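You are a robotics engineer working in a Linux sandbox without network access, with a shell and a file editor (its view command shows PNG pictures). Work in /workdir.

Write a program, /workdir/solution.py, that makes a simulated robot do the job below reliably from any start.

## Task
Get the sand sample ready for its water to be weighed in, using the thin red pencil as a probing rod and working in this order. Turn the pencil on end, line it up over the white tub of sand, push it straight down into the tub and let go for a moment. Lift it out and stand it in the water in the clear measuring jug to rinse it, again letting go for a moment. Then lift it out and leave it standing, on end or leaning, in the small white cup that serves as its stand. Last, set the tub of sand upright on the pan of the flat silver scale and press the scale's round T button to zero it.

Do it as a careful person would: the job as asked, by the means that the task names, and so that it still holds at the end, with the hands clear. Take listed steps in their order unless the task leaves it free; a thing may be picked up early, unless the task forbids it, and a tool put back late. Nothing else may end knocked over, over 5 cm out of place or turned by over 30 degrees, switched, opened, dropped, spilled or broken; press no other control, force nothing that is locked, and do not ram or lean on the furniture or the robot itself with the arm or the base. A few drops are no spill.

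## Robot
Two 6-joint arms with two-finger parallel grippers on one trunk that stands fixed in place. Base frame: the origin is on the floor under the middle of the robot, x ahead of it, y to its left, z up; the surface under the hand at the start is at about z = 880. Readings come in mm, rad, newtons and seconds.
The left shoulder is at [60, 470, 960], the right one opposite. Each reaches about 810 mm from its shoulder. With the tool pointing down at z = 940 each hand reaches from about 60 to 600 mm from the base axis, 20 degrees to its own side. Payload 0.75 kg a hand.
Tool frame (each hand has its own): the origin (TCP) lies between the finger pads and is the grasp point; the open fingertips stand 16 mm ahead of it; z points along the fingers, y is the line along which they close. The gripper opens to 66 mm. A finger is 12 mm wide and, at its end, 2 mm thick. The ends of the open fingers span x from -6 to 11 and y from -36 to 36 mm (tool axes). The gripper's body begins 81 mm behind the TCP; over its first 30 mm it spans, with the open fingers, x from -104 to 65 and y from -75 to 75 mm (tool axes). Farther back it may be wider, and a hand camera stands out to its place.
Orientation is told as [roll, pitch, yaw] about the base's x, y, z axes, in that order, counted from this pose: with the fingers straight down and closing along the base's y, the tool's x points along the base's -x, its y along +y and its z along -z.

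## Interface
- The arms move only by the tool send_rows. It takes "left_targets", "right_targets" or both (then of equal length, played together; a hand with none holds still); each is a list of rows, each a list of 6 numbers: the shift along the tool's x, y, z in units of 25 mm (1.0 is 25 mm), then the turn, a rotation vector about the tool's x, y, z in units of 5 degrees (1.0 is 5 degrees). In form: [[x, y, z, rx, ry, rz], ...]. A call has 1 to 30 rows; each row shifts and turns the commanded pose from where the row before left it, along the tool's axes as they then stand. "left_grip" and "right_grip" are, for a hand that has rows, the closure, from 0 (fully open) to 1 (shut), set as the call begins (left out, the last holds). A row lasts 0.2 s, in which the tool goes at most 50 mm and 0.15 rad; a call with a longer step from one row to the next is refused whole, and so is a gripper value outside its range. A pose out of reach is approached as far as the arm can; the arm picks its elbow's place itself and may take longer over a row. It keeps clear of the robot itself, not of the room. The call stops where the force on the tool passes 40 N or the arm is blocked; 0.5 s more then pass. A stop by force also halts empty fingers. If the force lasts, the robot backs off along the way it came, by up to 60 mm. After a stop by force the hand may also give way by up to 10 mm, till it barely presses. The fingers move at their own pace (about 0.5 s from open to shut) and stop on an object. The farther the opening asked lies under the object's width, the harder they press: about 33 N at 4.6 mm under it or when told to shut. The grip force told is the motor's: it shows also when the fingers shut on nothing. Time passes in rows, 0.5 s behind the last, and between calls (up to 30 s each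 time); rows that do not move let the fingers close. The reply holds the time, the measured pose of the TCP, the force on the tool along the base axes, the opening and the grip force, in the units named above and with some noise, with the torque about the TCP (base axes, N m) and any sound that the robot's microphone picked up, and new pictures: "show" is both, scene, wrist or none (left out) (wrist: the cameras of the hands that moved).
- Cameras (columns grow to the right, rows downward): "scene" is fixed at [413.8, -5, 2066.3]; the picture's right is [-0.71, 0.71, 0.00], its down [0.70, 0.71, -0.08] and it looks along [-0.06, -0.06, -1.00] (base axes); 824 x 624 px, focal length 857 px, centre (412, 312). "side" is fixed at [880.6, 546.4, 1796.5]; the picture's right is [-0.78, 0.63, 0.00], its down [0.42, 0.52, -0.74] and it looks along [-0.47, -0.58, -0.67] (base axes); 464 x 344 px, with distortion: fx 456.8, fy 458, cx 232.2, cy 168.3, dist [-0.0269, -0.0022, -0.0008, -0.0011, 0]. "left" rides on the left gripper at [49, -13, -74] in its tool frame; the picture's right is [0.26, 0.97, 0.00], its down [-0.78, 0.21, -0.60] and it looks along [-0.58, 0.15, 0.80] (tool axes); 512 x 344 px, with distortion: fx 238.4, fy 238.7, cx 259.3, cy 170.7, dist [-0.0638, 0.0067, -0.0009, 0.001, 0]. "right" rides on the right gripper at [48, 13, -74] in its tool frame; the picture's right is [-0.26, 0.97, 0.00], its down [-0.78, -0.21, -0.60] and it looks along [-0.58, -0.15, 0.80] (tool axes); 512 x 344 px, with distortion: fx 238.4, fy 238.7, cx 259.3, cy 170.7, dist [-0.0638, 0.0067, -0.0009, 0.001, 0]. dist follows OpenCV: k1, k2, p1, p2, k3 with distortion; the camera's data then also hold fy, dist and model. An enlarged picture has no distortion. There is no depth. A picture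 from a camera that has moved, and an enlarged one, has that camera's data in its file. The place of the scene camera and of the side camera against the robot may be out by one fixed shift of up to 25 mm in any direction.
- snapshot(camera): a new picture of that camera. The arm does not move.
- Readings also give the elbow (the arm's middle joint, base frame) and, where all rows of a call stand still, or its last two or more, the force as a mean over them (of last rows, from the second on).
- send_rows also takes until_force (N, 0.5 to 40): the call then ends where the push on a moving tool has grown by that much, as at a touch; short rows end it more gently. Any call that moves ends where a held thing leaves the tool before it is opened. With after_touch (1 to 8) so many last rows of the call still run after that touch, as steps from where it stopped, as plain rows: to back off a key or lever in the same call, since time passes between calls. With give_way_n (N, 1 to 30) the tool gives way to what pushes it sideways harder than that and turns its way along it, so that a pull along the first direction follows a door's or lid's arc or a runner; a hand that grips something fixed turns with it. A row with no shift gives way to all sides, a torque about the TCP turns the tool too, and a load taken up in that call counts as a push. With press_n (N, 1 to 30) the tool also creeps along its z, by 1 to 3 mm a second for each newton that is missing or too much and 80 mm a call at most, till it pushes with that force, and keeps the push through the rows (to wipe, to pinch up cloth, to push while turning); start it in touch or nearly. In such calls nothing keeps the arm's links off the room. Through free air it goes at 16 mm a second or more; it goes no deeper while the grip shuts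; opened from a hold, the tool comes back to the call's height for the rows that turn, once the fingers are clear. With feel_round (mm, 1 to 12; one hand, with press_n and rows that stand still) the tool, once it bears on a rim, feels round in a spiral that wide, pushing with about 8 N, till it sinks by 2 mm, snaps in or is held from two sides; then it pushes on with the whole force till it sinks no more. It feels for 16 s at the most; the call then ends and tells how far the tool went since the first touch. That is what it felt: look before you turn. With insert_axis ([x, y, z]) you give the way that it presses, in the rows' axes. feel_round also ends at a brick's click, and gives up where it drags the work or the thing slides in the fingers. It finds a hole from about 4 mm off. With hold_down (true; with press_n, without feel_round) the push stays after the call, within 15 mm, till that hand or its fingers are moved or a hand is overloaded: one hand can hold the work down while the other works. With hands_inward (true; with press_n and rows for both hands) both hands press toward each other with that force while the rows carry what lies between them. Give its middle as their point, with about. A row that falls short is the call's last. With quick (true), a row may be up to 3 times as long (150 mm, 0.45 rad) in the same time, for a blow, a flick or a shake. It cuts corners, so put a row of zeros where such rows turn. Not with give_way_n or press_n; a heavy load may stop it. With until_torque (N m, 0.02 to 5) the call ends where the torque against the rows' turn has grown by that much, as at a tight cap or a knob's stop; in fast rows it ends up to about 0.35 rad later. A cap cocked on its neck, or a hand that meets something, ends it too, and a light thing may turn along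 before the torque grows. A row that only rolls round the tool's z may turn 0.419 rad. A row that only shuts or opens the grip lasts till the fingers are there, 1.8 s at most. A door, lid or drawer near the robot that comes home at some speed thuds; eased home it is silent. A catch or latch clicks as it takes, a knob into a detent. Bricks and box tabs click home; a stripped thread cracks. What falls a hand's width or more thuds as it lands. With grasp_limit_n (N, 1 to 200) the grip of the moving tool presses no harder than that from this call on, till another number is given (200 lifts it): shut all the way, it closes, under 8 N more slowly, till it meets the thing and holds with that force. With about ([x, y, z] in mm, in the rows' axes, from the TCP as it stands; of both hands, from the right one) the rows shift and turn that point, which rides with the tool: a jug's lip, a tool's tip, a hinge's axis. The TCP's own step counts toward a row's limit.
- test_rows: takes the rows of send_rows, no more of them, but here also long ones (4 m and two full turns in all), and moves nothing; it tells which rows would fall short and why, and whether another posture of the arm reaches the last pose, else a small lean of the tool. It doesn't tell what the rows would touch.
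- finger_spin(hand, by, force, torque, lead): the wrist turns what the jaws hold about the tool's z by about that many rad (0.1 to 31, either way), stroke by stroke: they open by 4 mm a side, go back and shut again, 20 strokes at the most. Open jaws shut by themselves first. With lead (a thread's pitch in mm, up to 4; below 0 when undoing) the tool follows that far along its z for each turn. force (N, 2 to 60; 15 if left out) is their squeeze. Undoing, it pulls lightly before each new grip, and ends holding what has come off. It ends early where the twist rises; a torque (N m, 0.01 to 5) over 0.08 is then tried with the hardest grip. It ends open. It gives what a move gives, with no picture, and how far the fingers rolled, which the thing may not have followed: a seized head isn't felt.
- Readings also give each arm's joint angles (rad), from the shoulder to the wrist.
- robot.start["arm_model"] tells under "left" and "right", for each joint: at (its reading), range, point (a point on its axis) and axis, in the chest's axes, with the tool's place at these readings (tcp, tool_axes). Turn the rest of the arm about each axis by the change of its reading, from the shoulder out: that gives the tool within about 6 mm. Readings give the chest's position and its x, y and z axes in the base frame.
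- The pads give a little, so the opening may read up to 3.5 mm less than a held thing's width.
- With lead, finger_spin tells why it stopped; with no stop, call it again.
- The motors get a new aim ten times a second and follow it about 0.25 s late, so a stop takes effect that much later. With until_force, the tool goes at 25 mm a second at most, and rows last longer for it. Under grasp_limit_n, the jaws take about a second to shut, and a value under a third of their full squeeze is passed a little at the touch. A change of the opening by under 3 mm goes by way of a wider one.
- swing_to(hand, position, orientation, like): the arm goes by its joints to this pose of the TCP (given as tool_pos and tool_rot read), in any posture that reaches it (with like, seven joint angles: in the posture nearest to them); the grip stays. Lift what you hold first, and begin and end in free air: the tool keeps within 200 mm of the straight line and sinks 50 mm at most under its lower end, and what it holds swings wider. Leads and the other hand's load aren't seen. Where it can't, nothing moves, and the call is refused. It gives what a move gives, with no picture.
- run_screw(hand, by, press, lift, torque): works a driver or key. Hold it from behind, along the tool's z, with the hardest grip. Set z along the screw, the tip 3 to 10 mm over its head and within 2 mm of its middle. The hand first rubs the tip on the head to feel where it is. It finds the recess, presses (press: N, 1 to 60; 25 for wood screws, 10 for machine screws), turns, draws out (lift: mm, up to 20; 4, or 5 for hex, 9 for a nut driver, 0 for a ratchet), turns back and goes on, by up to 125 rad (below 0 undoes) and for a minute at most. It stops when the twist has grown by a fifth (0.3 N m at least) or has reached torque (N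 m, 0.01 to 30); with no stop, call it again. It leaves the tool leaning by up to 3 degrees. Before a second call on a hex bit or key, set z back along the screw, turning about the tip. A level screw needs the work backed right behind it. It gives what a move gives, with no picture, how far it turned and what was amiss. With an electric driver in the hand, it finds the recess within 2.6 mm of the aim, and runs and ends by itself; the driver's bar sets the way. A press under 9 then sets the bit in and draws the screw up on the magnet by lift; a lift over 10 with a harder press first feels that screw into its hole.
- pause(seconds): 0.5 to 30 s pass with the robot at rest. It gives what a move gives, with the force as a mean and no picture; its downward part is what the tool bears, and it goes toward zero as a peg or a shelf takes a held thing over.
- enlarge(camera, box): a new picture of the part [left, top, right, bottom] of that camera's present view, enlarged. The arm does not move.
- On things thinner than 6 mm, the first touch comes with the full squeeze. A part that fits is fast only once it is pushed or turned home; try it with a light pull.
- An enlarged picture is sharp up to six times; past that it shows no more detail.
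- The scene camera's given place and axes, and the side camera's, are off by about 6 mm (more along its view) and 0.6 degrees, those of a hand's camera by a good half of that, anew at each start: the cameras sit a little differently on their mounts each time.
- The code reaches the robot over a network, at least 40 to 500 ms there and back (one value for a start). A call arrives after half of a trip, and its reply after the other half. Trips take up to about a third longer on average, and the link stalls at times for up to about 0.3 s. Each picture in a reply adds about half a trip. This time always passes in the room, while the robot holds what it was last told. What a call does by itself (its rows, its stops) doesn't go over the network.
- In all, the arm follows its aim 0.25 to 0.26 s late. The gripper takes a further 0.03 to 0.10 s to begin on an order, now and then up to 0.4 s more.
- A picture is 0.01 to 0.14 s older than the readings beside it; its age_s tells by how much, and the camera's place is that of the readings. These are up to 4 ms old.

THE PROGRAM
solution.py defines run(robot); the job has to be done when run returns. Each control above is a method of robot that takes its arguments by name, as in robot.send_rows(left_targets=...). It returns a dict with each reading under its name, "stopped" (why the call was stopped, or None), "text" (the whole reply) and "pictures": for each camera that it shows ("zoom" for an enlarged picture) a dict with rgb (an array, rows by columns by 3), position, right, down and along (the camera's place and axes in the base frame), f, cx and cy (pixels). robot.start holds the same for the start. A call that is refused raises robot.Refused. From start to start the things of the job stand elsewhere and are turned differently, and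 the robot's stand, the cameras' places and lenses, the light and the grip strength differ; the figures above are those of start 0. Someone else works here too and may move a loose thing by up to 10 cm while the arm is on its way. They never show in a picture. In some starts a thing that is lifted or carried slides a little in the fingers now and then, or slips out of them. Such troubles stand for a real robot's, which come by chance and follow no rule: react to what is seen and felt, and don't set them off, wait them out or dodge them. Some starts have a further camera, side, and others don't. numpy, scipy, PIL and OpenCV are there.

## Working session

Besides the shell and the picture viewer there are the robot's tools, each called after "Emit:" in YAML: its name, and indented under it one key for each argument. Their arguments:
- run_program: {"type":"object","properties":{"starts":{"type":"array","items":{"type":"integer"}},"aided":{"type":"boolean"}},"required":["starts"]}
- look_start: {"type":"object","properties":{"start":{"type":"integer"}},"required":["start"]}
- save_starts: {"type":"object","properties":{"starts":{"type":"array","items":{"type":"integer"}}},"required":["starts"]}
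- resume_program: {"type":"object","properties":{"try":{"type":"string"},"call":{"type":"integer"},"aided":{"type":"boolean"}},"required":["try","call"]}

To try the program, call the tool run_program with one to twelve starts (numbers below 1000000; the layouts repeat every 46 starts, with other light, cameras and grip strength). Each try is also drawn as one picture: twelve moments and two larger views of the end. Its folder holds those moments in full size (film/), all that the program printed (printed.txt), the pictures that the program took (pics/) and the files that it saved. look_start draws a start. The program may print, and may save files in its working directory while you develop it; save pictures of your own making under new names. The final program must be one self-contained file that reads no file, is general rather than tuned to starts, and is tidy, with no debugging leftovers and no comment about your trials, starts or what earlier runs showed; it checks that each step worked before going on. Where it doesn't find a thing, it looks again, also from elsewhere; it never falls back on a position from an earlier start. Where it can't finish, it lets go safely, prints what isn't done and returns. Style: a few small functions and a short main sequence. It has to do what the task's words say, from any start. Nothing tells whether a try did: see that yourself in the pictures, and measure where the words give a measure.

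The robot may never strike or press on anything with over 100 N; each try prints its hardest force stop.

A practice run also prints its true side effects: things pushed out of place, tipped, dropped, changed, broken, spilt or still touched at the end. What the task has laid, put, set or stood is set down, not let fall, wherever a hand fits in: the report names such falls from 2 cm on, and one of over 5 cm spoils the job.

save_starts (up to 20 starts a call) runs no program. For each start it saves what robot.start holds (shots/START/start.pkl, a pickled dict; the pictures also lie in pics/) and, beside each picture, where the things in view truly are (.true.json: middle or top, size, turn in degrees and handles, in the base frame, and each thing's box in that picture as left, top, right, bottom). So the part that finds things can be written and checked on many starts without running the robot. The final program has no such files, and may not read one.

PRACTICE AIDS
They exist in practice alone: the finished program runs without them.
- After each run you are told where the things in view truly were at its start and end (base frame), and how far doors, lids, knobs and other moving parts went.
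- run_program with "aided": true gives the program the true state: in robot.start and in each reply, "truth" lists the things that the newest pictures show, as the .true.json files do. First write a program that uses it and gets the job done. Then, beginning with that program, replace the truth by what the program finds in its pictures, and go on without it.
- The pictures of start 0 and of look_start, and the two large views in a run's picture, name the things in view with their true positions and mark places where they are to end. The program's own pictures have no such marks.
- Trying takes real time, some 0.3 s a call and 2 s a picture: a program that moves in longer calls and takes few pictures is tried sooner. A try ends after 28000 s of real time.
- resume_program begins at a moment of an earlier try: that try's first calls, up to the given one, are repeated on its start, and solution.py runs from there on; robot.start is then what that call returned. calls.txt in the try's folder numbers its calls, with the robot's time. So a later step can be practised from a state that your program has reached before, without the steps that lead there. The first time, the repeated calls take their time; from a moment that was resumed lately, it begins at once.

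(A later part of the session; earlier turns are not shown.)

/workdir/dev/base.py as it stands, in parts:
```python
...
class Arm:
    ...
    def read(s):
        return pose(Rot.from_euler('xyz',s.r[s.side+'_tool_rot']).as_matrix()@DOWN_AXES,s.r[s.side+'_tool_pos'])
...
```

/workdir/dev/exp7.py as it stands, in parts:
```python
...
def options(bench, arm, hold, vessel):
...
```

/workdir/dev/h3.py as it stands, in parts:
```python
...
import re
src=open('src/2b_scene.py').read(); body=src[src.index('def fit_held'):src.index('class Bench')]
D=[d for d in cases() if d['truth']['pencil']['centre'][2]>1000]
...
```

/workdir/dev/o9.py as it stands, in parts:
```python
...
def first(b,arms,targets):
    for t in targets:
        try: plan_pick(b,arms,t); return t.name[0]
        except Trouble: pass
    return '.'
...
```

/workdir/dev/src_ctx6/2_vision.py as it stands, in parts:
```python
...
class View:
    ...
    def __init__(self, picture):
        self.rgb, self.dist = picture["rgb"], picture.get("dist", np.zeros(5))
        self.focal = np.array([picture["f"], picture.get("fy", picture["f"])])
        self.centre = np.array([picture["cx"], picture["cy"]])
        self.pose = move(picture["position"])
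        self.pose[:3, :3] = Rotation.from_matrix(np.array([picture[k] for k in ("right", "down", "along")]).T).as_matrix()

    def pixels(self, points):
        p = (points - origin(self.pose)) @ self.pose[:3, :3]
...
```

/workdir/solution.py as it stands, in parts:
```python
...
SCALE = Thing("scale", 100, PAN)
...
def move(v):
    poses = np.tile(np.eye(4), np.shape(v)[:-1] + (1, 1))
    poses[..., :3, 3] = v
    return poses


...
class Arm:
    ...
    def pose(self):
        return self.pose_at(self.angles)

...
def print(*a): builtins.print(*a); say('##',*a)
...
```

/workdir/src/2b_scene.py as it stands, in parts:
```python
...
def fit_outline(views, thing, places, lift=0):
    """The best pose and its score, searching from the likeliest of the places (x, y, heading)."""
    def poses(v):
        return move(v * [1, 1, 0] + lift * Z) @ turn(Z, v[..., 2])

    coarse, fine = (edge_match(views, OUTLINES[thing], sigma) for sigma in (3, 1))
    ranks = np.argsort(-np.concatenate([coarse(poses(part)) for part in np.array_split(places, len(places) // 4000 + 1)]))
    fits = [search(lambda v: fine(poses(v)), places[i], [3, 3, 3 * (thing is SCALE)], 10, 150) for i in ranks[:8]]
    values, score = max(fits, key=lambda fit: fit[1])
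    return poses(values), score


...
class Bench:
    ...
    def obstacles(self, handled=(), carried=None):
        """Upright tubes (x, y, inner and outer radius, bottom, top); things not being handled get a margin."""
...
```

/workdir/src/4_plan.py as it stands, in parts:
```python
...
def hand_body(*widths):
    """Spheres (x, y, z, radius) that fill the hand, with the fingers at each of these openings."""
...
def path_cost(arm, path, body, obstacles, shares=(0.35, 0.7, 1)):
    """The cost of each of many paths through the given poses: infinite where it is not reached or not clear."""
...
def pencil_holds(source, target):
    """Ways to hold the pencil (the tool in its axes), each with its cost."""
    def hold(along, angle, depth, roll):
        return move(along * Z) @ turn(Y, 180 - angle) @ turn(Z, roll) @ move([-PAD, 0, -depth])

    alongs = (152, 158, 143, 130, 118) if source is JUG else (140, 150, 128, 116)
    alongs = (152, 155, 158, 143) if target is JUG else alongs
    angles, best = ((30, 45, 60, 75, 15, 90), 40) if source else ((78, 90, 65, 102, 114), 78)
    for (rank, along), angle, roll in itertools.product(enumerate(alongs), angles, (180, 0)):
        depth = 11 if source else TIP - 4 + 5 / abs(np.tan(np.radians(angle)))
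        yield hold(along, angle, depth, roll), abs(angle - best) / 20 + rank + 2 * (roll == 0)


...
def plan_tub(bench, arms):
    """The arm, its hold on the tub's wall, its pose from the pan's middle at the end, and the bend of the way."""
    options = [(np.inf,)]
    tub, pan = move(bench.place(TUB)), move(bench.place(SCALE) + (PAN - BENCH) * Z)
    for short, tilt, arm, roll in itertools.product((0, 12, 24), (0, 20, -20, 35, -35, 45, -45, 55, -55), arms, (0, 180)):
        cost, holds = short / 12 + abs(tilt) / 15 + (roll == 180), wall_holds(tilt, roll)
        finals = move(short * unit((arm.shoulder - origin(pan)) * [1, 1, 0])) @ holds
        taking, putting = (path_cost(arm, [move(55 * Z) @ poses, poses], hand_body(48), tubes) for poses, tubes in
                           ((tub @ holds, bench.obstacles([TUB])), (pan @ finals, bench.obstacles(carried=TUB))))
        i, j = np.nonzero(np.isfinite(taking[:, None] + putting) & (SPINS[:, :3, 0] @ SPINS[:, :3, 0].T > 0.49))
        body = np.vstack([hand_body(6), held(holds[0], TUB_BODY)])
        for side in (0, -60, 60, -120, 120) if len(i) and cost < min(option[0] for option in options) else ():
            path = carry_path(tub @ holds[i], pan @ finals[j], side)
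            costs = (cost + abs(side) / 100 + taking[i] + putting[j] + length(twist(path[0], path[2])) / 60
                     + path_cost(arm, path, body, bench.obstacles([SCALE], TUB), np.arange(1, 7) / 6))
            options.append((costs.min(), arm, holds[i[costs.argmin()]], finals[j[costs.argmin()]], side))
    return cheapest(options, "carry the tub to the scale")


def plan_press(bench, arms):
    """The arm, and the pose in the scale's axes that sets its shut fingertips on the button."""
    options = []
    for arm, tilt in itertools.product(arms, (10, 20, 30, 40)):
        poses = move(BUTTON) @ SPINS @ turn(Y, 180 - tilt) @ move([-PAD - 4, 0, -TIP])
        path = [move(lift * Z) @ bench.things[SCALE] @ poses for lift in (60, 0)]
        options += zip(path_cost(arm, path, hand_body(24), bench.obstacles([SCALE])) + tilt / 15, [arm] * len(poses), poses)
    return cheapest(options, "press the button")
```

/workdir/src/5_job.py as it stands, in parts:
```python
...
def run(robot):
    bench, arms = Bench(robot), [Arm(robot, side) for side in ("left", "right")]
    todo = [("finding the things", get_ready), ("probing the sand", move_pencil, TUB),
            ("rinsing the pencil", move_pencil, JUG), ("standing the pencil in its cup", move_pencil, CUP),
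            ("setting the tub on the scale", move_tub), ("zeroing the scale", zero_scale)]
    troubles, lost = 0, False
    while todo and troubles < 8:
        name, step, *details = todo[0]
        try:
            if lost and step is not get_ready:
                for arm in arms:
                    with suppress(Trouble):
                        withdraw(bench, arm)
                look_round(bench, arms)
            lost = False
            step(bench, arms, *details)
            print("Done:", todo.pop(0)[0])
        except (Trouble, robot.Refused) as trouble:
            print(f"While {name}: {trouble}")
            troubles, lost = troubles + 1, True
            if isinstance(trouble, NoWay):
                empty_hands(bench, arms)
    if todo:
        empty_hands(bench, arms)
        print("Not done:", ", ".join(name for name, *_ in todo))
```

```bash
cd /workdir; python3 - <<'E'
def sub(f,a,b):
    s=open(f).read(); assert s.count(a)==1,(f,a,s.count(a)); open(f,'w').write(s.replace(a,b))
sub('src/4_plan.py','''    angles, best = ((30, 45, 60, 75, 15, 90), 40) if source else ((78, 90, 65, 102, 114), 78)
    for (rank, along), angle, roll in itertools.product(enumerate(alongs), angles, (180, 0)):
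''','''    angles = (45, 30, 60, 15, 75, 90) if source else (78, 90, 102, 65, 114)
    for (i, along), (j, angle), roll in itertools.product(enumerate(alongs), enumerate(angles), (180, 0)):
''')
sub('src/4_plan.py','abs(angle - best) / 20 + rank + 2 * (roll == 0)','i + j / 2 + 2 * (roll == 0)')
sub('src/4_plan.py','''"""Ways to hold the pencil (the tool in its axes), each with its cost."""''','''"""Ways to hold the pencil (the tool in its axes), each with its cost; the better values are listed first."""''')
sub('src/2_vision.py','''        self.pose = move(picture["position"])
        self.pose[:3, :3] = Rotation.from_matrix(np.array([picture[k] for k in ("right", "down", "along")]).T).as_matrix()
''','''        self.pose = move(picture["position"])
        axes = np.column_stack([picture[name] for name in ("right", "down", "along")])
        self.pose[:3, :3] = Rotation.from_matrix(axes).as_matrix()
''')
sub('src/2b_scene.py','''    ranks = np.argsort(-np.concatenate([coarse(poses(part)) for part in np.array_split(places, len(places) // 4000 + 1)]))
''','''    parts = np.array_split(places, len(places) // 4000 + 1)
    ranks = np.argsort(-np.concatenate([coarse(poses(part)) for part in parts]))
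''')
sub('src/4_plan.py','''    for short, tilt, arm, roll in itertools.product((0, 12, 24), (0, 20, -20, 35, -35, 45, -45, 55, -55), arms, (0, 180)):
''','''    tilts = (0, 20, -20, 35, -35, 45, -45, 55, -55)
    for short, tilt, arm, roll in itertools.product((0, 12, 24), tilts, arms, (0, 180)):
''')
sub('src/4_plan.py','''        options += zip(path_cost(arm, path, hand_body(24), bench.obstacles([SCALE])) + tilt / 15, [arm] * len(poses), poses)
''','''        costs = path_cost(arm, path, hand_body(24), bench.obstacles([SCALE])) + tilt / 15
        options.append((costs.min(), arm, poses[costs.argmin()]))
''')
sub('src/5_job.py','''        except (Trouble, robot.Refused) as trouble:''','''        except (Trouble, robot.Refused, ValueError) as trouble:''')
E
LC_ALL=C ./build.sh; awk 'length>120{print FILENAME":"FNR": "length}' src/*.py
python3 - <<'E'
import ast,re
s=open('/workdir/solution.py').read(); t=ast.parse(s)
names=[n.name for n in ast.walk(t) if isinstance(n,(ast.FunctionDef,ast.ClassDef))]+[x.id for n in t.body if isinstance(n,ast.Assign) for tg in n.targets for x in ast.walk(tg) if isinstance(x,ast.Name)]
print('unused',[n for n in names if len(re.findall(r'\b'+n+r'\b',s))<2 and not n.startswith('__')])
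print('longest',sorted([(n.end_lineno-n.lineno+1,n.name) for n in ast.walk(t) if isinstance(n,ast.FunctionDef)])[-6:])
E
(python3 dev/o1.py "range(0,23)" > dev/o1e.txt & python3 dev/o1.py "range(23,46)" > dev/o1f.txt; wait); diff <(cat dev/o1c.txt dev/o1d.txt | sed 's/ [0-9]*s$//') <(cat dev/o1e.txt dev/o1f.txt| sed 's/ [0-9]*s$//') | cut -c1-170
```

```text
1109 solution.py
unused []
longest [(18, 'plan_tub'), (18, 'stand_options'), (20, 'learn'), (24, 'move_tub'), (24, 'stand_pencil'), (25, 'run')]
11c11
< 10 l al90d s140 t0>93 c3.1 | l al45u s159 t77>58 c5.2 | l al60u s159 t73>77 c2.5 | r t35u side0 turn0 short0 | belt98 mark67 low972 | r t9
---
> 10 l al90d s140 t0>93 c3.1 | l al45u s159 t77>58 c5.2 | l al45u s159 t57>62 c2.5 | r t35u side0 turn0 short0 | belt98 mark67 low972 | r t9
15,16c15,16
< 14 l al78u s141 t11>81 c3.4 | l al45u s159 t77>46 c7.2 | l al60u s159 t60>76 c3.7 | r t35u side0 turn0 short0 | belt76 mark51 low972 | r t9
< 15 l al78u s141 t11>81 c2.6 | l al45u s159 t43>58 c4.4 | l al29u s160 t43>54 c2.8 | r t35u side-60 turn0 short0 | belt98 mark73 low972 | r t9
---
> 14 l al78u s141 t11>81 c3.4 | l al45u s159 t77>46 c7.2 | l al45u s159 t46>69 c4.2 | r t35u side0 turn0 short0 | belt76 mark51 low972 | r t9
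> 15 l al78u s141 t11>81 c2.6 | l al45u s159 t43>58 c4.4 | l al45u s159 t58>61 c3.3 | r t35u side-60 turn0 short0 | belt98 mark73 low972 | r t9
22c22
< 21 l al102d s139 t12>105 c4.1 | l al45u s159 t77>58 c5.5 | l al60u s159 t72>76 c3.4 | r t35u side0 turn10 short0 | belt98 mark58 low972 | r t9
---
> 21 l al102d s139 t12>105 c4.1 | l al45u s159 t77>58 c5.5 | l al45u s159 t57>69 c3.6 | r t35u side0 turn10 short0 | belt98 mark58 low972 | r t9
28c28
< 27 l al78u s141 t11>81 c2.8 | l al45u s159 t77>46 c5.4 | l al29u s160 t42>45 c3.5 | r t35u side0 turn0 short0 | belt91 mark73 low972 | r t9
---
> 27 l al78u s141 t11>81 c2.8 | l al45u s159 t77>46 c5.4 | l al45u s159 t46>62 c3.2 | r t35u side0 turn0 short0 | belt91 mark73 low972 | r t9
42c42
< 41 l al78u s141 t11>81 c3.0 | l al45u s159 t77>55 c6.7 | l al60u s159 t68>77 c2.5 | r t55u side0 turn10 short24 | belt34 mark46 low920 | r t29
---
> 41 l al78u s141 t11>81 c3.0 | l al45u s159 t77>55 c6.7 | l al45u s159 t52>62 c2.5 | r t55u side0 turn10 short24 | belt34 mark46 low920 | r t29
```

```bash
cd /workdir; cp -r src dev/src_final1
tail -30 solution.py; grep -c "" solution.py; grep -n "open(\|pickle\|truth" solution.py
```

```text
    bench.mixer = find_mixer([bench.learn(), *arms[0].calibrate(bench)])
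    arms[1].calibrate(bench)
    look_round(bench, arms)


def run(robot):
    bench, arms = Bench(robot), [Arm(robot, side) for side in ("left", "right")]
    todo = [("finding the things", get_ready), ("probing the sand", move_pencil, TUB),
            ("rinsing the pencil", move_pencil, JUG), ("standing the pencil in its cup", move_pencil, CUP),
            ("setting the tub on the scale", move_tub), ("zeroing the scale", zero_scale)]
    troubles, lost = 0, False
    while todo and troubles < 8:
        name, step, *details = todo[0]
        try:
            if lost and step is not get_ready:
                for arm in arms:
                    with suppress(Trouble):
                        withdraw(bench, arm)
                look_round(bench, arms)
            lost = False
            step(bench, arms, *details)
            print("Done:", todo.pop(0)[0])
        except (Trouble, robot.Refused, ValueError) as trouble:
            print(f"While {name}: {trouble}")
            troubles, lost = troubles + 1, True
            if isinstance(trouble, NoWay):
                empty_hands(bench, arms)
    if todo:
        empty_hands(bench, arms)
        print("Not done:", ", ".join(name for name, *_ in todo))
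1109
```

Emit:
run_program:
  starts: [300,301,302,303,304,305,306,307,308,309,310,311]

```text
start 300: the program ran to its end; ended at 392 s after 196 calls; force stops 0; side effects: none; picture: runs/031_start300/film.png
truly, at the start (base frame, mm): pencil middle [385.0, 75.0, 884.0], turned 165.0 degrees; sand tub middle [303.0, -67.0, 923.0], turned 128.0 degrees; measuring jug middle [700.0, 168.0, 952.0], turned -3.0 degrees; dosing cup middle [536.0, 107.0, 923.0], turned 34.0 degrees; kitchen scale pan top [628.0, -155.0, 898.0], turned -90.0 degrees; kitchen scale tare button middle [523.0, -220.0, 899.0], slid to -0.0 (shut 0.0, open 2.0); mixer switch middle [566.0, 460.0, 1157.0], turned to -60.0 degrees (shut -60.0, open 60.0); gauging trowel middle [330.0, -755.0, 908.0], turned -90.0 degrees; belt start button middle [554.0, -556.0, 943.0], slid to -0.0 (shut 0.0, open 4.0); marker pen middle [330.0, -255.0, 889.0], turned -90.0 degrees; belt stop button middle [554.0, -622.0, 943.0], slid to -0.0 (shut 0.0, open 4.0); mixer paddle middle [640.0, 460.0, 977.0], turned to -0.0 degrees (shut 0.0, open 360.0); belt direction switch middle [617.0, -556.0, 944.0], turned to -35.0 degrees (shut -35.0, open 35.0); mixing bowl middle [640.0, 460.0, 965.0], turned -90.0 degrees; belt speed switch middle [617.0, -622.0, 944.0], turned to -35.0 degrees (shut -35.0, open 35.0); mixer head middle [725.0, 460.0, 1180.0], slid to 0.0 (shut 0.0, open 170.0)
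truly, at the end (base frame, mm): pencil middle [515.0, 107.0, 959.0], turned 4.0 degrees; sand tub middle [643.0, -157.0, 941.0], turned 117.0 degrees; measuring jug middle [700.0, 169.0, 952.0], turned -3.0 degrees; dosing cup middle [537.0, 107.0, 923.0], turned 34.0 degrees; kitchen scale pan top [628.0, -155.0, 898.0], turned -90.0 degrees; kitchen scale tare button middle [523.0, -220.0, 899.0], slid to -0.0 (shut 0.0, open 2.0); gauging trowel middle [330.0, -755.0, 908.0], turned -90.0 degrees; marker pen middle [330.0, -255.0, 889.0], turned -90.0 degrees; belt start button middle [554.0, -556.0, 943.0], slid to -0.0 (shut 0.0, open 4.0); belt stop button middle [554.0, -622.0, 943.0], slid to -0.0 (shut 0.0, open 4.0); mixer paddle middle [640.0, 460.0, 977.0], turned to -0.0 degrees (shut 0.0, open 360.0); belt direction switch middle [617.0, -556.0, 944.0], turned to -35.0 degrees (shut -35.0, open 35.0); mixing bowl middle [640.0, 460.0, 965.0], turned -90.0 degrees; belt speed switch middle [617.0, -622.0, 944.0], turned to -35.0 degrees (shut -35.0, open 35.0); mixer head middle [725.0, 460.0, 1180.0], slid to 0.0 (shut 0.0, open 170.0)
truly, parts that move: kitchen scale tare button slides from 0 (shut) to 2 (open) mm: -0 at the start, -0 to 2 on the way, -0 at the end; mixer switch turns from -60 (shut) to 60 (open) degrees: -60 at the start, -60 to -60 on the way, -60 at the end; belt start button slides from 0 (shut) to 4 (open) mm: -0 at the start, -0 to -0 on the way, -0 at the end; belt stop button slides from 0 (shut) to 4 (open) mm: -0 at the start, -0 to -0 on the way, -0 at the end; mixer paddle turns from 0 (shut) to 360 (open) degrees: -0 at the start, -0 to -0 on the way, -0 at the end; belt direction switch turns from -35 (shut) to 35 (open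) degrees: -35 at the start, -35 to -35 on the way, -35 at the end; belt speed switch turns from -35 (shut) to 35 (open) degrees: -35 at the start, -35 to -35 on the way, -35 at the end; mixer head slides from 0 (shut) to 170 (open) mm: 0 at the start, 0 to 0 on the way, 0 at the end
Done: finding the things
Done: probing the sand
Done: rinsing the pencil
Done: standing the pencil in its cup
Done: setting the tub on the scale
Done: zeroing the scale

start 301: the program ran to its end; ended at 379 s after 197 calls; force stops 0; side effects: none; picture: runs/031_start301/film.png
truly, at the start (base frame, mm): pencil middle [295.0, 211.0, 884.0], turned 139.0 degrees; sand tub middle [306.0, -107.0, 923.0], turned -2.0 degrees; measuring jug middle [578.0, 203.0, 952.0], turned -153.0 degrees; dosing cup middle [537.0, 48.0, 923.0], turned 121.0 degrees; kitchen scale pan top [595.0, -180.0, 898.0], turned -90.0 degrees; kitchen scale tare button middle [490.0, -245.0, 899.0], slid to -0.0 (shut 0.0, open 2.0); mixer switch middle [566.0, 410.0, 1157.0], turned to -60.0 degrees (shut -60.0, open 60.0); marker pen middle [297.0, -280.0, 889.0], turned -90.0 degrees; belt start button middle [554.0, -606.0, 943.0], slid to -0.0 (shut 0.0, open 4.0); gauging trowel middle [330.0, -805.0, 908.0], turned -90.0 degrees; belt stop button middle [554.0, -672.0, 943.0], slid to -0.0 (shut 0.0, open 4.0); mixer paddle middle [640.0, 410.0, 977.0], turned to -0.0 degrees (shut 0.0, open 360.0); mixing bowl middle [640.0, 410.0, 965.0], turned -90.0 degrees; belt direction switch middle [617.0, -606.0, 944.0], turned to -35.0 degrees (shut -35.0, open 35.0); mixer head middle [725.0, 410.0, 1180.0], slid to 0.0 (shut 0.0, open 170.0); belt speed switch middle [617.0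, -672.0, 944.0], turned to -35.0 degrees (shut -35.0, open 35.0)
truly, at the end (base frame, mm): pencil middle [514.0, 48.0, 959.0], turned -3.0 degrees; sand tub middle [610.0, -175.0, 941.0], turned -14.0 degrees; measuring jug middle [578.0, 203.0, 952.0], turned -153.0 degrees; dosing cup middle [536.0, 46.0, 923.0], turned 121.0 degrees; kitchen scale pan top [595.0, -180.0, 898.0], turned -90.0 degrees; kitchen scale tare button middle [490.0, -245.0, 899.0], slid to -0.0 (shut 0.0, open 2.0); mixer switch middle [566.0, 410.0, 1157.0], turned to -60.0 degrees (shut -60.0, open 60.0); marker pen middle [297.0, -280.0, 889.0], turned -90.0 degrees; belt start button middle [554.0, -606.0, 943.0], slid to -0.0 (shut 0.0, open 4.0); gauging trowel middle [330.0, -805.0, 908.0], turned -90.0 degrees; belt stop button middle [554.0, -672.0, 943.0], slid to -0.0 (shut 0.0, open 4.0); mixer paddle middle [640.0, 410.0, 977.0], turned to -0.0 degrees (shut 0.0, open 360.0); belt direction switch middle [617.0, -606.0, 944.0], turned to -35.0 degrees (shut -35.0, open 35.0); mixing bowl middle [640.0, 410.0, 965.0], turned -90.0 degrees; belt speed switch middle [617.0, -672.0, 944.0], turned to -35.0 degrees (shut -35.0, open 35.0)
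truly, parts that move: kitchen scale tare button slides from 0 (shut) to 2 (open) mm: -0 at the start, -0 to 2 on the way, -0 at the end; mixer switch turns from -60 (shut) to 60 (open) degrees: -60 at the start, -60 to -60 on the way, -60 at the end; belt start button slides from 0 (shut) to 4 (open) mm: -0 at the start, -0 to -0 on the way, -0 at the end; belt stop button slides from 0 (shut) to 4 (open) mm: -0 at the start, -0 to -0 on the way, -0 at the end; mixer paddle turns from 0 (shut) to 360 (open) degrees: -0 at the start, -0 to -0 on the way, -0 at the end; belt direction switch turns from -35 (shut) to 35 (open) degrees: -35 at the start, -35 to -35 on the way, -35 at the end; mixer head slides from 0 (shut) to 170 (open) mm: 0 at the start, 0 to 0 on the way, 0 at the end; belt speed switch turns from -35 (shut) to 35 (open) degrees: -35 at the start, -35 to -35 on the way, -35 at the end
Done: finding the things
Done: probing the sand
Done: rinsing the pencil
Done: standing the pencil in its cup
Done: setting the tub on the scale
Done: zeroing the scale

start 302: the program ran to its end; ended at 396 s after 214 calls; force stops 0; side effects: none; picture: runs/031_start302/film.png
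truly, at the start (base frame, mm): pencil middle [383.0, 186.0, 884.0], turned 69.0 degrees; sand tub middle [392.0, -69.0, 923.0], turned 92.0 degrees; measuring jug middle [683.0, 214.0, 952.0], turned 42.0 degrees; dosing cup middle [521.0, 80.0, 923.0], turned -90.0 degrees; kitchen scale pan top [659.0, -130.0, 898.0], turned -90.0 degrees; kitchen scale tare button middle [554.0, -195.0, 899.0], slid to -0.0 (shut 0.0, open 2.0); gauging trowel middle [430.0, -755.0, 908.0], turned -90.0 degrees; mixer switch middle [666.0, 460.0, 1157.0], turned to -60.0 degrees (shut -60.0, open 60.0); marker pen middle [361.0, -230.0, 889.0], turned -90.0 degrees; belt start button middle [654.0, -556.0, 943.0], slid to -0.0 (shut 0.0, open 4.0); belt stop button middle [654.0, -622.0, 943.0], slid to -0.0 (shut 0.0, open 4.0)
truly, at the end (base frame, mm): pencil middle [523.0, 103.0, 959.0], turned -86.0 degrees; sand tub middle [658.0, -133.0, 941.0], turned 79.0 degrees; measuring jug middle [683.0, 214.0, 952.0], turned 42.0 degrees; dosing cup middle [524.0, 81.0, 923.0], turned -90.0 degrees; kitchen scale pan top [659.0, -130.0, 898.0], turned -90.0 degrees; kitchen scale tare button middle [554.0, -195.0, 899.0], slid to -0.0 (shut 0.0, open 2.0); gauging trowel middle [430.0, -755.0, 908.0], turned -90.0 degrees; marker pen middle [361.0, -230.0, 889.0], turned -90.0 degrees; mixer switch middle [666.0, 460.0, 1157.0], turned to -60.0 degrees (shut -60.0, open 60.0); belt start button middle [654.0, -556.0, 943.0], slid to -0.0 (shut 0.0, open 4.0)
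truly, parts that move: kitchen scale tare button slides from 0 (shut) to 2 (open) mm: -0 at the start, -0 to 2 on the way, -0 at the end; mixer switch turns from -60 (shut) to 60 (open) degrees: -60 at the start, -60 to -60 on the way, -60 at the end; belt start button slides from 0 (shut) to 4 (open) mm: -0 at the start, -0 to -0 on the way, -0 at the end; belt stop button slides from 0 (shut) to 4 (open) mm: -0 at the start, -0 to -0 on the way, -0 at the end; mixer paddle turns from 0 (shut) to 360 (open) degrees: -0 at the start, -0 to -0 on the way, -0 at the end; mixer head slides from 0 (shut) to 170 (open) mm: 0 at the start, 0 to 0 on the way, 0 at the end; top tool chest drawer slides from 0 (shut) to 375 (open) mm: 0 at the start, 0 to 0 on the way, 0 at the end; plasticiser pump slides from 0 (shut) to 13 (open) mm: -0 at the start, -0 to -0 on the way, -0 at the end
Done: finding the things
While probing the sand: the pencil is no longer where it was
Done: probing the sand
Done: rinsing the pencil
Done: standing the pencil in its cup
Done: setting the tub on the scale
Done: zeroing the scale

start 303: the program ran to its end; ended at 479 s after 224 calls; force stops 0; side effects: none; picture: runs/031_start303/film.png
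truly, at the start (base frame, mm): pencil middle [332.0, 113.0, 884.0], turned -117.0 degrees; sand tub middle [365.0, -55.0, 923.0], turned -180.0 degrees; measuring jug middle [576.0, 151.0, 952.0], turned -3.0 degrees; dosing cup middle [545.0, 29.0, 923.0], turned -162.0 degrees; kitchen scale pan top [594.0, -130.0, 898.0], turned -90.0 degrees; kitchen scale tare button middle [489.0, -195.0, 899.0], slid to -0.0 (shut 0.0, open 2.0); mixer switch middle [566.0, 460.0, 1157.0], turned to -60.0 degrees (shut -60.0, open 60.0); gauging trowel middle [330.0, -755.0, 908.0], turned -90.0 degrees; belt start button middle [554.0, -556.0, 943.0], slid to -0.0 (shut 0.0, open 4.0); marker pen middle [296.0, -230.0, 889.0], turned -90.0 degrees; belt stop button middle [554.0, -622.0, 943.0], slid to -0.0 (shut 0.0, open 4.0); mixer paddle middle [640.0, 460.0, 977.0], turned to -0.0 degrees (shut 0.0, open 360.0); belt direction switch middle [617.0, -556.0, 944.0], turned to -35.0 degrees (shut -35.0, open 35.0); mixing bowl middle [640.0, 460.0, 965.0], turned -90.0 degrees; belt speed switch middle [617.0, -622.0, 944.0], turned to -35.0 degrees (shut -35.0, open 35.0); mixer head middle [725.0, 460.0, 1180.0], slid to 0.0 (shut 0.0, open 170.0)
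truly, at the end (base frame, mm): pencil middle [534.0, 47.0, 959.0], turned -47.0 degrees; sand tub middle [603.0, -124.0, 941.0], turned 177.0 degrees; measuring jug middle [576.0, 151.0, 952.0], turned -3.0 degrees; dosing cup middle [546.0, 29.0, 923.0], turned -162.0 degrees; kitchen scale pan top [594.0, -130.0, 898.0], turned -90.0 degrees; kitchen scale tare button middle [489.0, -195.0, 899.0], slid to -0.0 (shut 0.0, open 2.0); gauging trowel middle [330.0, -755.0, 908.0], turned -90.0 degrees; belt start button middle [554.0, -556.0, 943.0], slid to -0.0 (shut 0.0, open 4.0); marker pen middle [296.0, -230.0, 889.0], turned -90.0 degrees; belt stop button middle [554.0, -622.0, 943.0], slid to -0.0 (shut 0.0, open 4.0); mixer paddle middle [640.0, 460.0, 977.0], turned to -0.0 degrees (shut 0.0, open 360.0); belt direction switch middle [617.0, -556.0, 944.0], turned to -35.0 degrees (shut -35.0, open 35.0); mixing bowl middle [640.0, 460.0, 965.0], turned -90.0 degrees; belt speed switch middle [617.0, -622.0, 944.0], turned to -35.0 degrees (shut -35.0, open 35.0); mixer head middle [725.0, 460.0, 1180.0], slid to 0.0 (shut 0.0, open 170.0)
truly, parts that move: kitchen scale tare button slides from 0 (shut) to 2 (open) mm: -0 at the start, -0 to 2 on the way, -0 at the end; mixer switch turns from -60 (shut) to 60 (open) degrees: -60 at the start, -60 to -60 on the way, -60 at the end; belt start button slides from 0 (shut) to 4 (open) mm: -0 at the start, -0 to -0 on the way, -0 at the end; belt stop button slides from 0 (shut) to 4 (open) mm: -0 at the start, -0 to -0 on the way, -0 at the end; mixer paddle turns from 0 (shut) to 360 (open) degrees: -0 at the start, -0 to -0 on the way, -0 at the end; belt direction switch turns from -35 (shut) to 35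 (open) degrees: -35 at the start, -35 to -35 on the way, -35 at the end; belt speed switch turns from -35 (shut) to 35 (open) degrees: -35 at the start, -35 to -35 on the way, -35 at the end; mixer head slides from 0 (shut) to 170 (open) mm: 0 at the start, 0 to 0 on the way, 0 at the end
Done: finding the things
While probing the sand: the left arm stopped: stopped in row 9 (left hand): the held thing left the tool; the commanded pose is now the measured one
Done: probing the sand
Done: rinsing the pencil
While standing the pencil in its cup: the pencil is no longer where it was
Done: standing the pencil in its cup
Done: setting the tub on the scale
Done: zeroing the scale

start 304: the program ran to its end; ended at 353 s after 191 calls; force stops 0; side effects: none; picture: runs/031_start304/film.png
truly, at the start (base frame, mm): pencil middle [315.0, 191.0, 884.0], turned 92.0 degrees; sand tub middle [419.0, 25.0, 923.0], turned -36.0 degrees; measuring jug middle [684.0, 170.0, 952.0], turned -63.0 degrees; dosing cup middle [538.0, 167.0, 923.0], turned -78.0 degrees; kitchen scale pan top [678.0, -92.0, 898.0], turned -90.0 degrees; kitchen scale tare button middle [573.0, -157.0, 899.0], slid to -0.0 (shut 0.0, open 2.0); mixer switch middle [616.0, 460.0, 1157.0], turned to -60.0 degrees (shut -60.0, open 60.0); gauging trowel middle [380.0, -755.0, 908.0], turned -90.0 degrees; belt start button middle [604.0, -556.0, 943.0], slid to -0.0 (shut 0.0, open 4.0); marker pen middle [380.0, -192.0, 889.0], turned -90.0 degrees; belt stop button middle [604.0, -622.0, 943.0], slid to -0.0 (shut 0.0, open 4.0); mixer paddle middle [690.0, 460.0, 977.0], turned to -0.0 degrees (shut 0.0, open 360.0); belt direction switch middle [667.0, -556.0, 944.0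], turned to -35.0 degrees (shut -35.0, open 35.0); mixing bowl middle [690.0, 460.0, 965.0], turned -90.0 degrees
truly, at the end (base frame, mm): pencil middle [517.0, 166.0, 959.0], turned 3.0 degrees; sand tub middle [660.0, -104.0, 941.0], turned -39.0 degrees; measuring jug middle [684.0, 170.0, 952.0], turned -63.0 degrees; dosing cup middle [539.0, 166.0, 923.0], turned -78.0 degrees; kitchen scale pan top [678.0, -92.0, 898.0], turned -90.0 degrees; kitchen scale tare button middle [573.0, -157.0, 899.0], slid to -0.0 (shut 0.0, open 2.0); mixer switch middle [616.0, 460.0, 1157.0], turned to -60.0 degrees (shut -60.0, open 60.0); gauging trowel middle [380.0, -755.0, 908.0], turned -90.0 degrees; marker pen middle [380.0, -192.0, 889.0], turned -90.0 degrees; belt start button middle [604.0, -556.0, 943.0], slid to -0.0 (shut 0.0, open 4.0); belt stop button middle [604.0, -622.0, 943.0], slid to -0.0 (shut 0.0, open 4.0); mixer paddle middle [690.0, 460.0, 977.0], turned to -0.0 degrees (shut 0.0, open 360.0)
truly, parts that move: kitchen scale tare button slides from 0 (shut) to 2 (open) mm: -0 at the start, -0 to 2 on the way, -0 at the end; mixer switch turns from -60 (shut) to 60 (open) degrees: -60 at the start, -60 to -60 on the way, -60 at the end; belt start button slides from 0 (shut) to 4 (open) mm: -0 at the start, -0 to -0 on the way, -0 at the end; belt stop button slides from 0 (shut) to 4 (open) mm: -0 at the start, -0 to -0 on the way, -0 at the end; mixer paddle turns from 0 (shut) to 360 (open) degrees: -0 at the start, -0 to -0 on the way, -0 at the end; belt direction switch turns from -35 (shut) to 35 (open) degrees: -35 at the start, -35 to -35 on the way, -35 at the end; mixer head slides from 0 (shut) to 170 (open) mm: 0 at the start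, 0 to 0 on the way, 0 at the end; top tool chest drawer slides from 0 (shut) to 375 (open) mm: 0 at the start, 0 to 0 on the way, 0 at the end
Done: finding the things
Done: probing the sand
Done: rinsing the pencil
Done: standing the pencil in its cup
Done: setting the tub on the scale
Done: zeroing the scale

start 305: the program ran to its end; ended at 386 s after 188 calls; force stops 0; side effects: none; picture: runs/031_start305/film.png
truly, at the start (base frame, mm): pencil middle [324.0, 209.0, 884.0], turned -77.0 degrees; sand tub middle [391.0, -66.0, 923.0], turned -95.0 degrees; measuring jug middle [636.0, 222.0, 952.0], turned -88.0 degrees; dosing cup middle [584.0, 48.0, 923.0], turned -125.0 degrees; kitchen scale pan top [607.0, -130.0, 898.0], turned -90.0 degrees; kitchen scale tare button middle [502.0, -195.0, 899.0], slid to -0.0 (shut 0.0, open 2.0); gauging trowel middle [380.0, -755.0, 908.0], turned -90.0 degrees; marker pen middle [309.0, -230.0, 889.0], turned -90.0 degrees; belt start button middle [604.0, -556.0, 943.0], slid to -0.0 (shut 0.0, open 4.0); belt stop button middle [604.0, -622.0, 943.0], slid to -0.0 (shut 0.0, open 4.0); mixer paddle middle [690.0, 460.0, 977.0], turned to -0.0 degrees (shut 0.0, open 360.0); belt direction switch middle [667.0, -556.0, 944.0], turned to -35.0 degrees (shut -35.0, open 35.0); mixing bowl middle [690.0, 460.0, 965.0], turned -90.0 degrees
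truly, at the end (base frame, mm): pencil middle [562.0, 48.0, 959.0], turned 2.0 degrees; sand tub middle [611.0, -125.0, 941.0], turned -97.0 degrees; measuring jug middle [636.0, 222.0, 952.0], turned -88.0 degrees; dosing cup middle [584.0, 48.0, 923.0], turned -125.0 degrees; kitchen scale pan top [607.0, -130.0, 898.0], turned -90.0 degrees; kitchen scale tare button middle [502.0, -195.0, 899.0], slid to -0.0 (shut 0.0, open 2.0); gauging trowel middle [380.0, -755.0, 908.0], turned -90.0 degrees; marker pen middle [309.0, -230.0, 889.0], turned -90.0 degrees; belt start button middle [604.0, -556.0, 943.0], slid to -0.0 (shut 0.0, open 4.0); belt stop button middle [604.0, -622.0, 943.0], slid to -0.0 (shut 0.0, open 4.0)
truly, parts that move: kitchen scale tare button slides from 0 (shut) to 2 (open) mm: -0 at the start, -0 to 2 on the way, -0 at the end; belt start button slides from 0 (shut) to 4 (open) mm: -0 at the start, -0 to -0 on the way, -0 at the end; belt stop button slides from 0 (shut) to 4 (open) mm: -0 at the start, -0 to -0 on the way, -0 at the end; mixer paddle turns from 0 (shut) to 360 (open) degrees: -0 at the start, -0 to -0 on the way, -0 at the end; belt direction switch turns from -35 (shut) to 35 (open) degrees: -35 at the start, -35 to -35 on the way, -35 at the end; mixer switch turns from -60 (shut) to 60 (open) degrees: -60 at the start, -60 to -60 on the way, -60 at the end; mixer head slides from 0 (shut) to 170 (open) mm: 0 at the start, 0 to 0 on the way, 0 at the end; top tool chest drawer slides from 0 (shut) to 375 (open) mm: 0 at the start, 0 to 0 on the way, 0 at the end
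Done: finding the things
Done: probing the sand
Done: rinsing the pencil
Done: standing the pencil in its cup
Done: setting the tub on the scale
Done: zeroing the scale

start 306: the program ran to its end; ended at 390 s after 202 calls; force stops 0; side effects: none; picture: runs/031_start306/film.png
truly, at the start (base frame, mm): pencil middle [292.0, 27.0, 884.0], turned 157.0 degrees; sand tub middle [346.0, -183.0, 923.0], turned -4.0 degrees; measuring jug middle [487.0, 98.0, 952.0], turned -179.0 degrees; dosing cup middle [639.0, -62.0, 923.0], turned 134.0 degrees; kitchen scale pan top [664.0, -230.0, 898.0], turned -90.0 degrees; kitchen scale tare button middle [559.0, -295.0, 899.0], slid to -0.0 (shut 0.0, open 2.0); mixer switch middle [566.0, 360.0, 1157.0], turned to -60.0 degrees (shut -60.0, open 60.0); marker pen middle [366.0, -330.0, 889.0], turned -90.0 degrees; mixer paddle middle [640.0, 360.0, 977.0], turned to -0.0 degrees (shut 0.0, open 360.0); mixing bowl middle [640.0, 360.0, 965.0], turned -90.0 degrees; mixer head middle [725.0, 360.0, 1180.0], slid to 0.0 (shut 0.0, open 170.0)
truly, at the end (base frame, mm): pencil middle [620.0, -60.0, 959.0], turned 0.0 degrees; sand tub middle [680.0, -234.0, 941.0], turned -12.0 degrees; measuring jug middle [487.0, 98.0, 952.0], turned -179.0 degrees; dosing cup middle [641.0, -62.0, 923.0], turned 134.0 degrees; kitchen scale pan top [664.0, -230.0, 898.0], turned -90.0 degrees; kitchen scale tare button middle [559.0, -295.0, 899.0], slid to -0.0 (shut 0.0, open 2.0); mixer switch middle [566.0, 360.0, 1157.0], turned to -60.0 degrees (shut -60.0, open 60.0); marker pen middle [366.0, -330.0, 889.0], turned -90.0 degrees; belt start button middle [554.0, -656.0, 943.0], slid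 to -0.0 (shut 0.0, open 4.0); gauging trowel middle [330.0, -855.0, 908.0], turned -90.0 degrees; mixer paddle middle [640.0, 360.0, 977.0], turned to -0.0 degrees (shut 0.0, open 360.0); belt stop button middle [554.0, -722.0, 943.0], slid to -0.0 (shut 0.0, open 4.0); mixing bowl middle [640.0, 360.0, 965.0], turned -90.0 degrees; belt direction switch middle [617.0, -656.0, 944.0], turned to -35.0 degrees (shut -35.0, open 35.0)
truly, parts that move: kitchen scale tare button slides from 0 (shut) to 2 (open) mm: -0 at the start, -0 to 2 on the way, -0 at the end; mixer switch turns from -60 (shut) to 60 (open) degrees: -60 at the start, -60 to -60 on the way, -60 at the end; mixer paddle turns from 0 (shut) to 360 (open) degrees: -0 at the start, -0 to -0 on the way, -0 at the end; mixer head slides from 0 (shut) to 170 (open) mm: 0 at the start, 0 to 0 on the way, 0 at the end; belt start button slides from 0 (shut) to 4 (open) mm: -0 at the start, -0 to -0 on the way, -0 at the end; belt stop button slides from 0 (shut) to 4 (open) mm: -0 at the start, -0 to -0 on the way, -0 at the end; belt direction switch turns from -35 (shut) to 35 (open) degrees: -35 at the start, -35 to -35 on the way, -35 at the end; top tool chest drawer slides from 0 (shut) to 375 (open) mm: 0 at the start, 0 to 0 on the way, 0 at the end
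Done: finding the things
Done: probing the sand
Done: rinsing the pencil
Done: standing the pencil in its cup
Done: setting the tub on the scale
Done: zeroing the scale

start 307: the program ran to its end; ended at 429 s after 233 calls; force stops 0; side effects: none; picture: runs/031_start307/film.png
truly, at the start (base frame, mm): pencil middle [308.0, 242.0, 884.0], turned 120.0 degrees; sand tub middle [355.0, -35.0, 923.0], turned -97.0 degrees; measuring jug middle [588.0, 203.0, 952.0], turned -124.0 degrees; dosing cup middle [498.0, 41.0, 923.0], turned 170.0 degrees; kitchen scale pan top [566.0, -130.0, 898.0], turned -90.0 degrees; kitchen scale tare button middle [461.0, -195.0, 899.0], slid to -0.0 (shut 0.0, open 2.0); mixer switch middle [566.0, 460.0, 1157.0], turned to -60.0 degrees (shut -60.0, open 60.0); belt start button middle [554.0, -556.0, 943.0], slid to -0.0 (shut 0.0, open 4.0); gauging trowel middle [330.0, -755.0, 908.0], turned -90.0 degrees; marker pen middle [268.0, -230.0, 889.0], turned -90.0 degrees; belt stop button middle [554.0, -622.0, 943.0], slid to -0.0 (shut 0.0, open 4.0); mixer paddle middle [640.0, 460.0, 977.0], turned to -0.0 degrees (shut 0.0, open 360.0); belt direction switch middle [617.0, -556.0, 944.0], turned to -35.0 degrees (shut -35.0, open 35.0); mixing bowl middle [640.0, 460.0, 965.0], turned -90.0 degrees; belt speed switch middle [617.0, -622.0, 944.0], turned to -35.0 degrees (shut -35.0, open 35.0); mixer head middle [725.0, 460.0, 1180.0], slid to 0.0 (shut 0.0, open 170.0)
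truly, at the end (base frame, mm): pencil middle [477.0, 43.0, 959.0], turned -8.0 degrees; sand tub middle [574.0, -128.0, 941.0], turned -109.0 degrees; measuring jug middle [588.0, 203.0, 952.0], turned -124.0 degrees; dosing cup middle [499.0, 41.0, 923.0], turned 171.0 degrees; kitchen scale pan top [566.0, -130.0, 898.0], turned -90.0 degrees; kitchen scale tare button middle [461.0, -195.0, 899.0], slid to -0.0 (shut 0.0, open 2.0); mixer switch middle [566.0, 460.0, 1157.0], turned to -60.0 degrees (shut -60.0, open 60.0); gauging trowel middle [330.0, -755.0, 908.0], turned -90.0 degrees; belt start button middle [554.0, -556.0, 943.0], slid to -0.0 (shut 0.0, open 4.0); marker pen middle [268.0, -230.0, 889.0], turned -90.0 degrees; belt stop button middle [554.0, -622.0, 943.0], slid to -0.0 (shut 0.0, open 4.0); mixer paddle middle [640.0, 460.0, 977.0], turned to -0.0 degrees (shut 0.0, open 360.0); belt direction switch middle [617.0, -556.0, 944.0], turned to -35.0 degrees (shut -35.0, open 35.0); mixing bowl middle [640.0, 460.0, 965.0], turned -90.0 degrees; belt speed switch middle [617.0, -622.0, 944.0], turned to -35.0 degrees (shut -35.0, open 35.0); mixer head middle [725.0, 460.0, 1180.0], slid to 0.0 (shut 0.0, open 170.0)
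truly, parts that move: kitchen scale tare button slides from 0 (shut) to 2 (open) mm: -0 at the start, -0 to 2 on the way, -0 at the end; mixer switch turns from -60 (shut) to 60 (open) degrees: -60 at the start, -60 to -60 on the way, -60 at the end; belt start button slides from 0 (shut) to 4 (open) mm: -0 at the start, -0 to -0 on the way, -0 at the end; belt stop button slides from 0 (shut) to 4 (open) mm: -0 at the start, -0 to -0 on the way, -0 at the end; mixer paddle turns from 0 (shut) to 360 (open) degrees: -0 at the start, -0 to -0 on the way, -0 at the end; belt direction switch turns from -35 (shut) to 35 (open) degrees: -35 at the start, -35 to -35 on the way, -35 at the end; belt speed switch turns from -35 (shut) to 35 (open) degrees: -35 at the start, -35 to -35 on the way, -35 at the end; mixer head slides from 0 (shut) to 170 (open) mm: 0 at the start, 0 to 0 on the way, 0 at the end
Done: finding the things
While probing the sand: the pencil is no longer where it was
Done: probing the sand
Done: rinsing the pencil
Done: standing the pencil in its cup
While setting the tub on the scale: the right arm stopped: stopped in row 3 (right hand): the held thing left the tool; the commanded pose is now the measured one
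Done: setting the tub on the scale
Done: zeroing the scale

start 308: the program ran to its end; ended at 410 s after 187 calls; force stops 0; side effects: none; picture: runs/031_start308/film.png
truly, at the start (base frame, mm): pencil middle [310.0, 161.0, 884.0], turned -88.0 degrees; sand tub middle [330.0, -76.0, 923.0], turned 90.0 degrees; measuring jug middle [565.0, 223.0, 952.0], turned -109.0 degrees; dosing cup middle [508.0, 34.0, 923.0], turned 88.0 degrees; kitchen scale pan top [543.0, -130.0, 898.0], turned -90.0 degrees; kitchen scale tare button middle [438.0, -195.0, 899.0], slid to -0.0 (shut 0.0, open 2.0); mixer switch middle [566.0, 460.0, 1157.0], turned to -60.0 degrees (shut -60.0, open 60.0); belt start button middle [554.0, -556.0, 943.0], slid to -0.0 (shut 0.0, open 4.0); gauging trowel middle [330.0, -755.0, 908.0], turned -90.0 degrees; marker pen middle [245.0, -230.0, 889.0], turned -90.0 degrees; belt stop button middle [554.0, -622.0, 943.0], slid to -0.0 (shut 0.0, open 4.0); mixer paddle middle [640.0, 460.0, 977.0], turned to -0.0 degrees (shut 0.0, open 360.0); belt direction switch middle [617.0, -556.0, 944.0], turned to -35.0 degrees (shut -35.0, open 35.0); mixing bowl middle [640.0, 460.0, 965.0], turned -90.0 degrees; belt speed switch middle [617.0, -622.0, 944.0], turned to -35.0 degrees (shut -35.0, open 35.0); mixer head middle [725.0, 460.0, 1180.0], slid to 0.0 (shut 0.0, open 170.0)
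truly, at the end (base frame, mm): pencil middle [488.0, 35.0, 959.0], turned -5.0 degrees; sand tub middle [548.0, -125.0, 941.0], turned 86.0 degrees; measuring jug middle [565.0, 223.0, 952.0], turned -110.0 degrees; dosing cup middle [509.0, 34.0, 923.0], turned 88.0 degrees; kitchen scale pan top [543.0, -130.0, 898.0], turned -90.0 degrees; kitchen scale tare button middle [438.0, -195.0, 899.0], slid to -0.0 (shut 0.0, open 2.0); gauging trowel middle [330.0, -755.0, 908.0], turned -90.0 degrees; marker pen middle [245.0, -230.0, 889.0], turned -90.0 degrees; belt start button middle [554.0, -556.0, 943.0], slid to -0.0 (shut 0.0, open 4.0); belt stop button middle [554.0, -622.0, 943.0], slid to -0.0 (shut 0.0, open 4.0); mixer paddle middle [640.0, 460.0, 977.0], turned to -0.0 degrees (shut 0.0, open 360.0); belt direction switch middle [617.0, -556.0, 944.0], turned to -35.0 degrees (shut -35.0, open 35.0); mixing bowl middle [640.0, 460.0, 965.0], turned -90.0 degrees; belt speed switch middle [617.0, -622.0, 944.0], turned to -35.0 degrees (shut -35.0, open 35.0); mixer head middle [725.0, 460.0, 1180.0], slid to 0.0 (shut 0.0, open 170.0)
truly, parts that move: kitchen scale tare button slides from 0 (shut) to 2 (open) mm: -0 at the start, -0 to 2 on the way, -0 at the end; mixer switch turns from -60 (shut) to 60 (open) degrees: -60 at the start, -60 to -60 on the way, -60 at the end; belt start button slides from 0 (shut) to 4 (open) mm: -0 at the start, -0 to -0 on the way, -0 at the end; belt stop button slides from 0 (shut) to 4 (open) mm: -0 at the start, -0 to -0 on the way, -0 at the end; mixer paddle turns from 0 (shut) to 360 (open) degrees: -0 at the start, -0 to -0 on the way, -0 at the end; belt direction switch turns from -35 (shut) to 35 (open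) degrees: -35 at the start, -35 to -35 on the way, -35 at the end; belt speed switch turns from -35 (shut) to 35 (open) degrees: -35 at the start, -35 to -35 on the way, -35 at the end; mixer head slides from 0 (shut) to 170 (open) mm: 0 at the start, 0 to 0 on the way, 0 at the end
Done: finding the things
Done: probing the sand
Done: rinsing the pencil
Done: standing the pencil in its cup
Done: setting the tub on the scale
Done: zeroing the scale

start 309: the program ran to its end; ended at 394 s after 211 calls; force stops 0; side effects: none; picture: runs/031_start309/film.png
truly, at the start (base frame, mm): pencil middle [368.0, 183.0, 884.0], turned 88.0 degrees; sand tub middle [373.0, -108.0, 923.0], turned -5.0 degrees; measuring jug middle [538.0, 201.0, 952.0], turned 104.0 degrees; dosing cup middle [634.0, 8.0, 923.0], turned 14.0 degrees; kitchen scale pan top [626.0, -180.0, 898.0], turned -90.0 degrees; kitchen scale tare button middle [521.0, -245.0, 899.0], slid to -0.0 (shut 0.0, open 2.0); mixer switch middle [616.0, 410.0, 1157.0], turned to -60.0 degrees (shut -60.0, open 60.0); marker pen middle [328.0, -280.0, 889.0], turned -90.0 degrees; gauging trowel middle [380.0, -805.0, 908.0], turned -90.0 degrees; belt start button middle [604.0, -606.0, 943.0], slid to -0.0 (shut 0.0, open 4.0); belt stop button middle [604.0, -672.0, 943.0], slid to -0.0 (shut 0.0, open 4.0); mixer paddle middle [690.0, 410.0, 977.0], turned to -0.0 degrees (shut 0.0, open 360.0); belt direction switch middle [667.0, -606.0, 944.0], turned to -35.0 degrees (shut -35.0, open 35.0); mixing bowl middle [690.0, 410.0, 965.0], turned -90.0 degrees
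truly, at the end (base frame, mm): pencil middle [612.0, 11.0, 959.0], turned -14.0 degrees; sand tub middle [635.0, -170.0, 941.0], turned -4.0 degrees; measuring jug middle [538.0, 201.0, 952.0], turned 104.0 degrees; dosing cup middle [633.0, 7.0, 923.0], turned 13.0 degrees; kitchen scale pan top [626.0, -180.0, 898.0], turned -90.0 degrees; kitchen scale tare button middle [521.0, -245.0, 899.0], slid to -0.0 (shut 0.0, open 2.0); marker pen middle [328.0, -280.0, 889.0], turned -90.0 degrees; mixer switch middle [616.0, 410.0, 1157.0], turned to -60.0 degrees (shut -60.0, open 60.0); gauging trowel middle [380.0, -805.0, 908.0], turned -90.0 degrees; belt start button middle [604.0, -606.0, 943.0], slid to -0.0 (shut 0.0, open 4.0); belt stop button middle [604.0, -672.0, 943.0], slid to -0.0 (shut 0.0, open 4.0)
truly, parts that move: kitchen scale tare button slides from 0 (shut) to 2 (open) mm: -0 at the start, -0 to 2 on the way, -0 at the end; mixer switch turns from -60 (shut) to 60 (open) degrees: -60 at the start, -60 to -60 on the way, -60 at the end; belt start button slides from 0 (shut) to 4 (open) mm: -0 at the start, -0 to -0 on the way, -0 at the end; belt stop button slides from 0 (shut) to 4 (open) mm: -0 at the start, -0 to -0 on the way, -0 at the end; mixer paddle turns from 0 (shut) to 360 (open) degrees: -0 at the start, -0 to -0 on the way, -0 at the end; belt direction switch turns from -35 (shut) to 35 (open) degrees: -35 at the start, -35 to -35 on the way, -35 at the end; mixer head slides from 0 (shut) to 170 (open) mm: 0 at the start, 0 to 0 on the way, 0 at the end; top tool chest drawer slides from 0 (shut) to 375 (open) mm: 0 at the start, 0 to 0 on the way, 0 at the end
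Done: finding the things
While probing the sand: the pencil is no longer where it was
Done: probing the sand
Done: rinsing the pencil
Done: standing the pencil in its cup
Done: setting the tub on the scale
Done: zeroing the scale

start 310: the program ran to its end; ended at 371 s after 186 calls; force stops 0; side effects: none; picture: runs/031_start310/film.png
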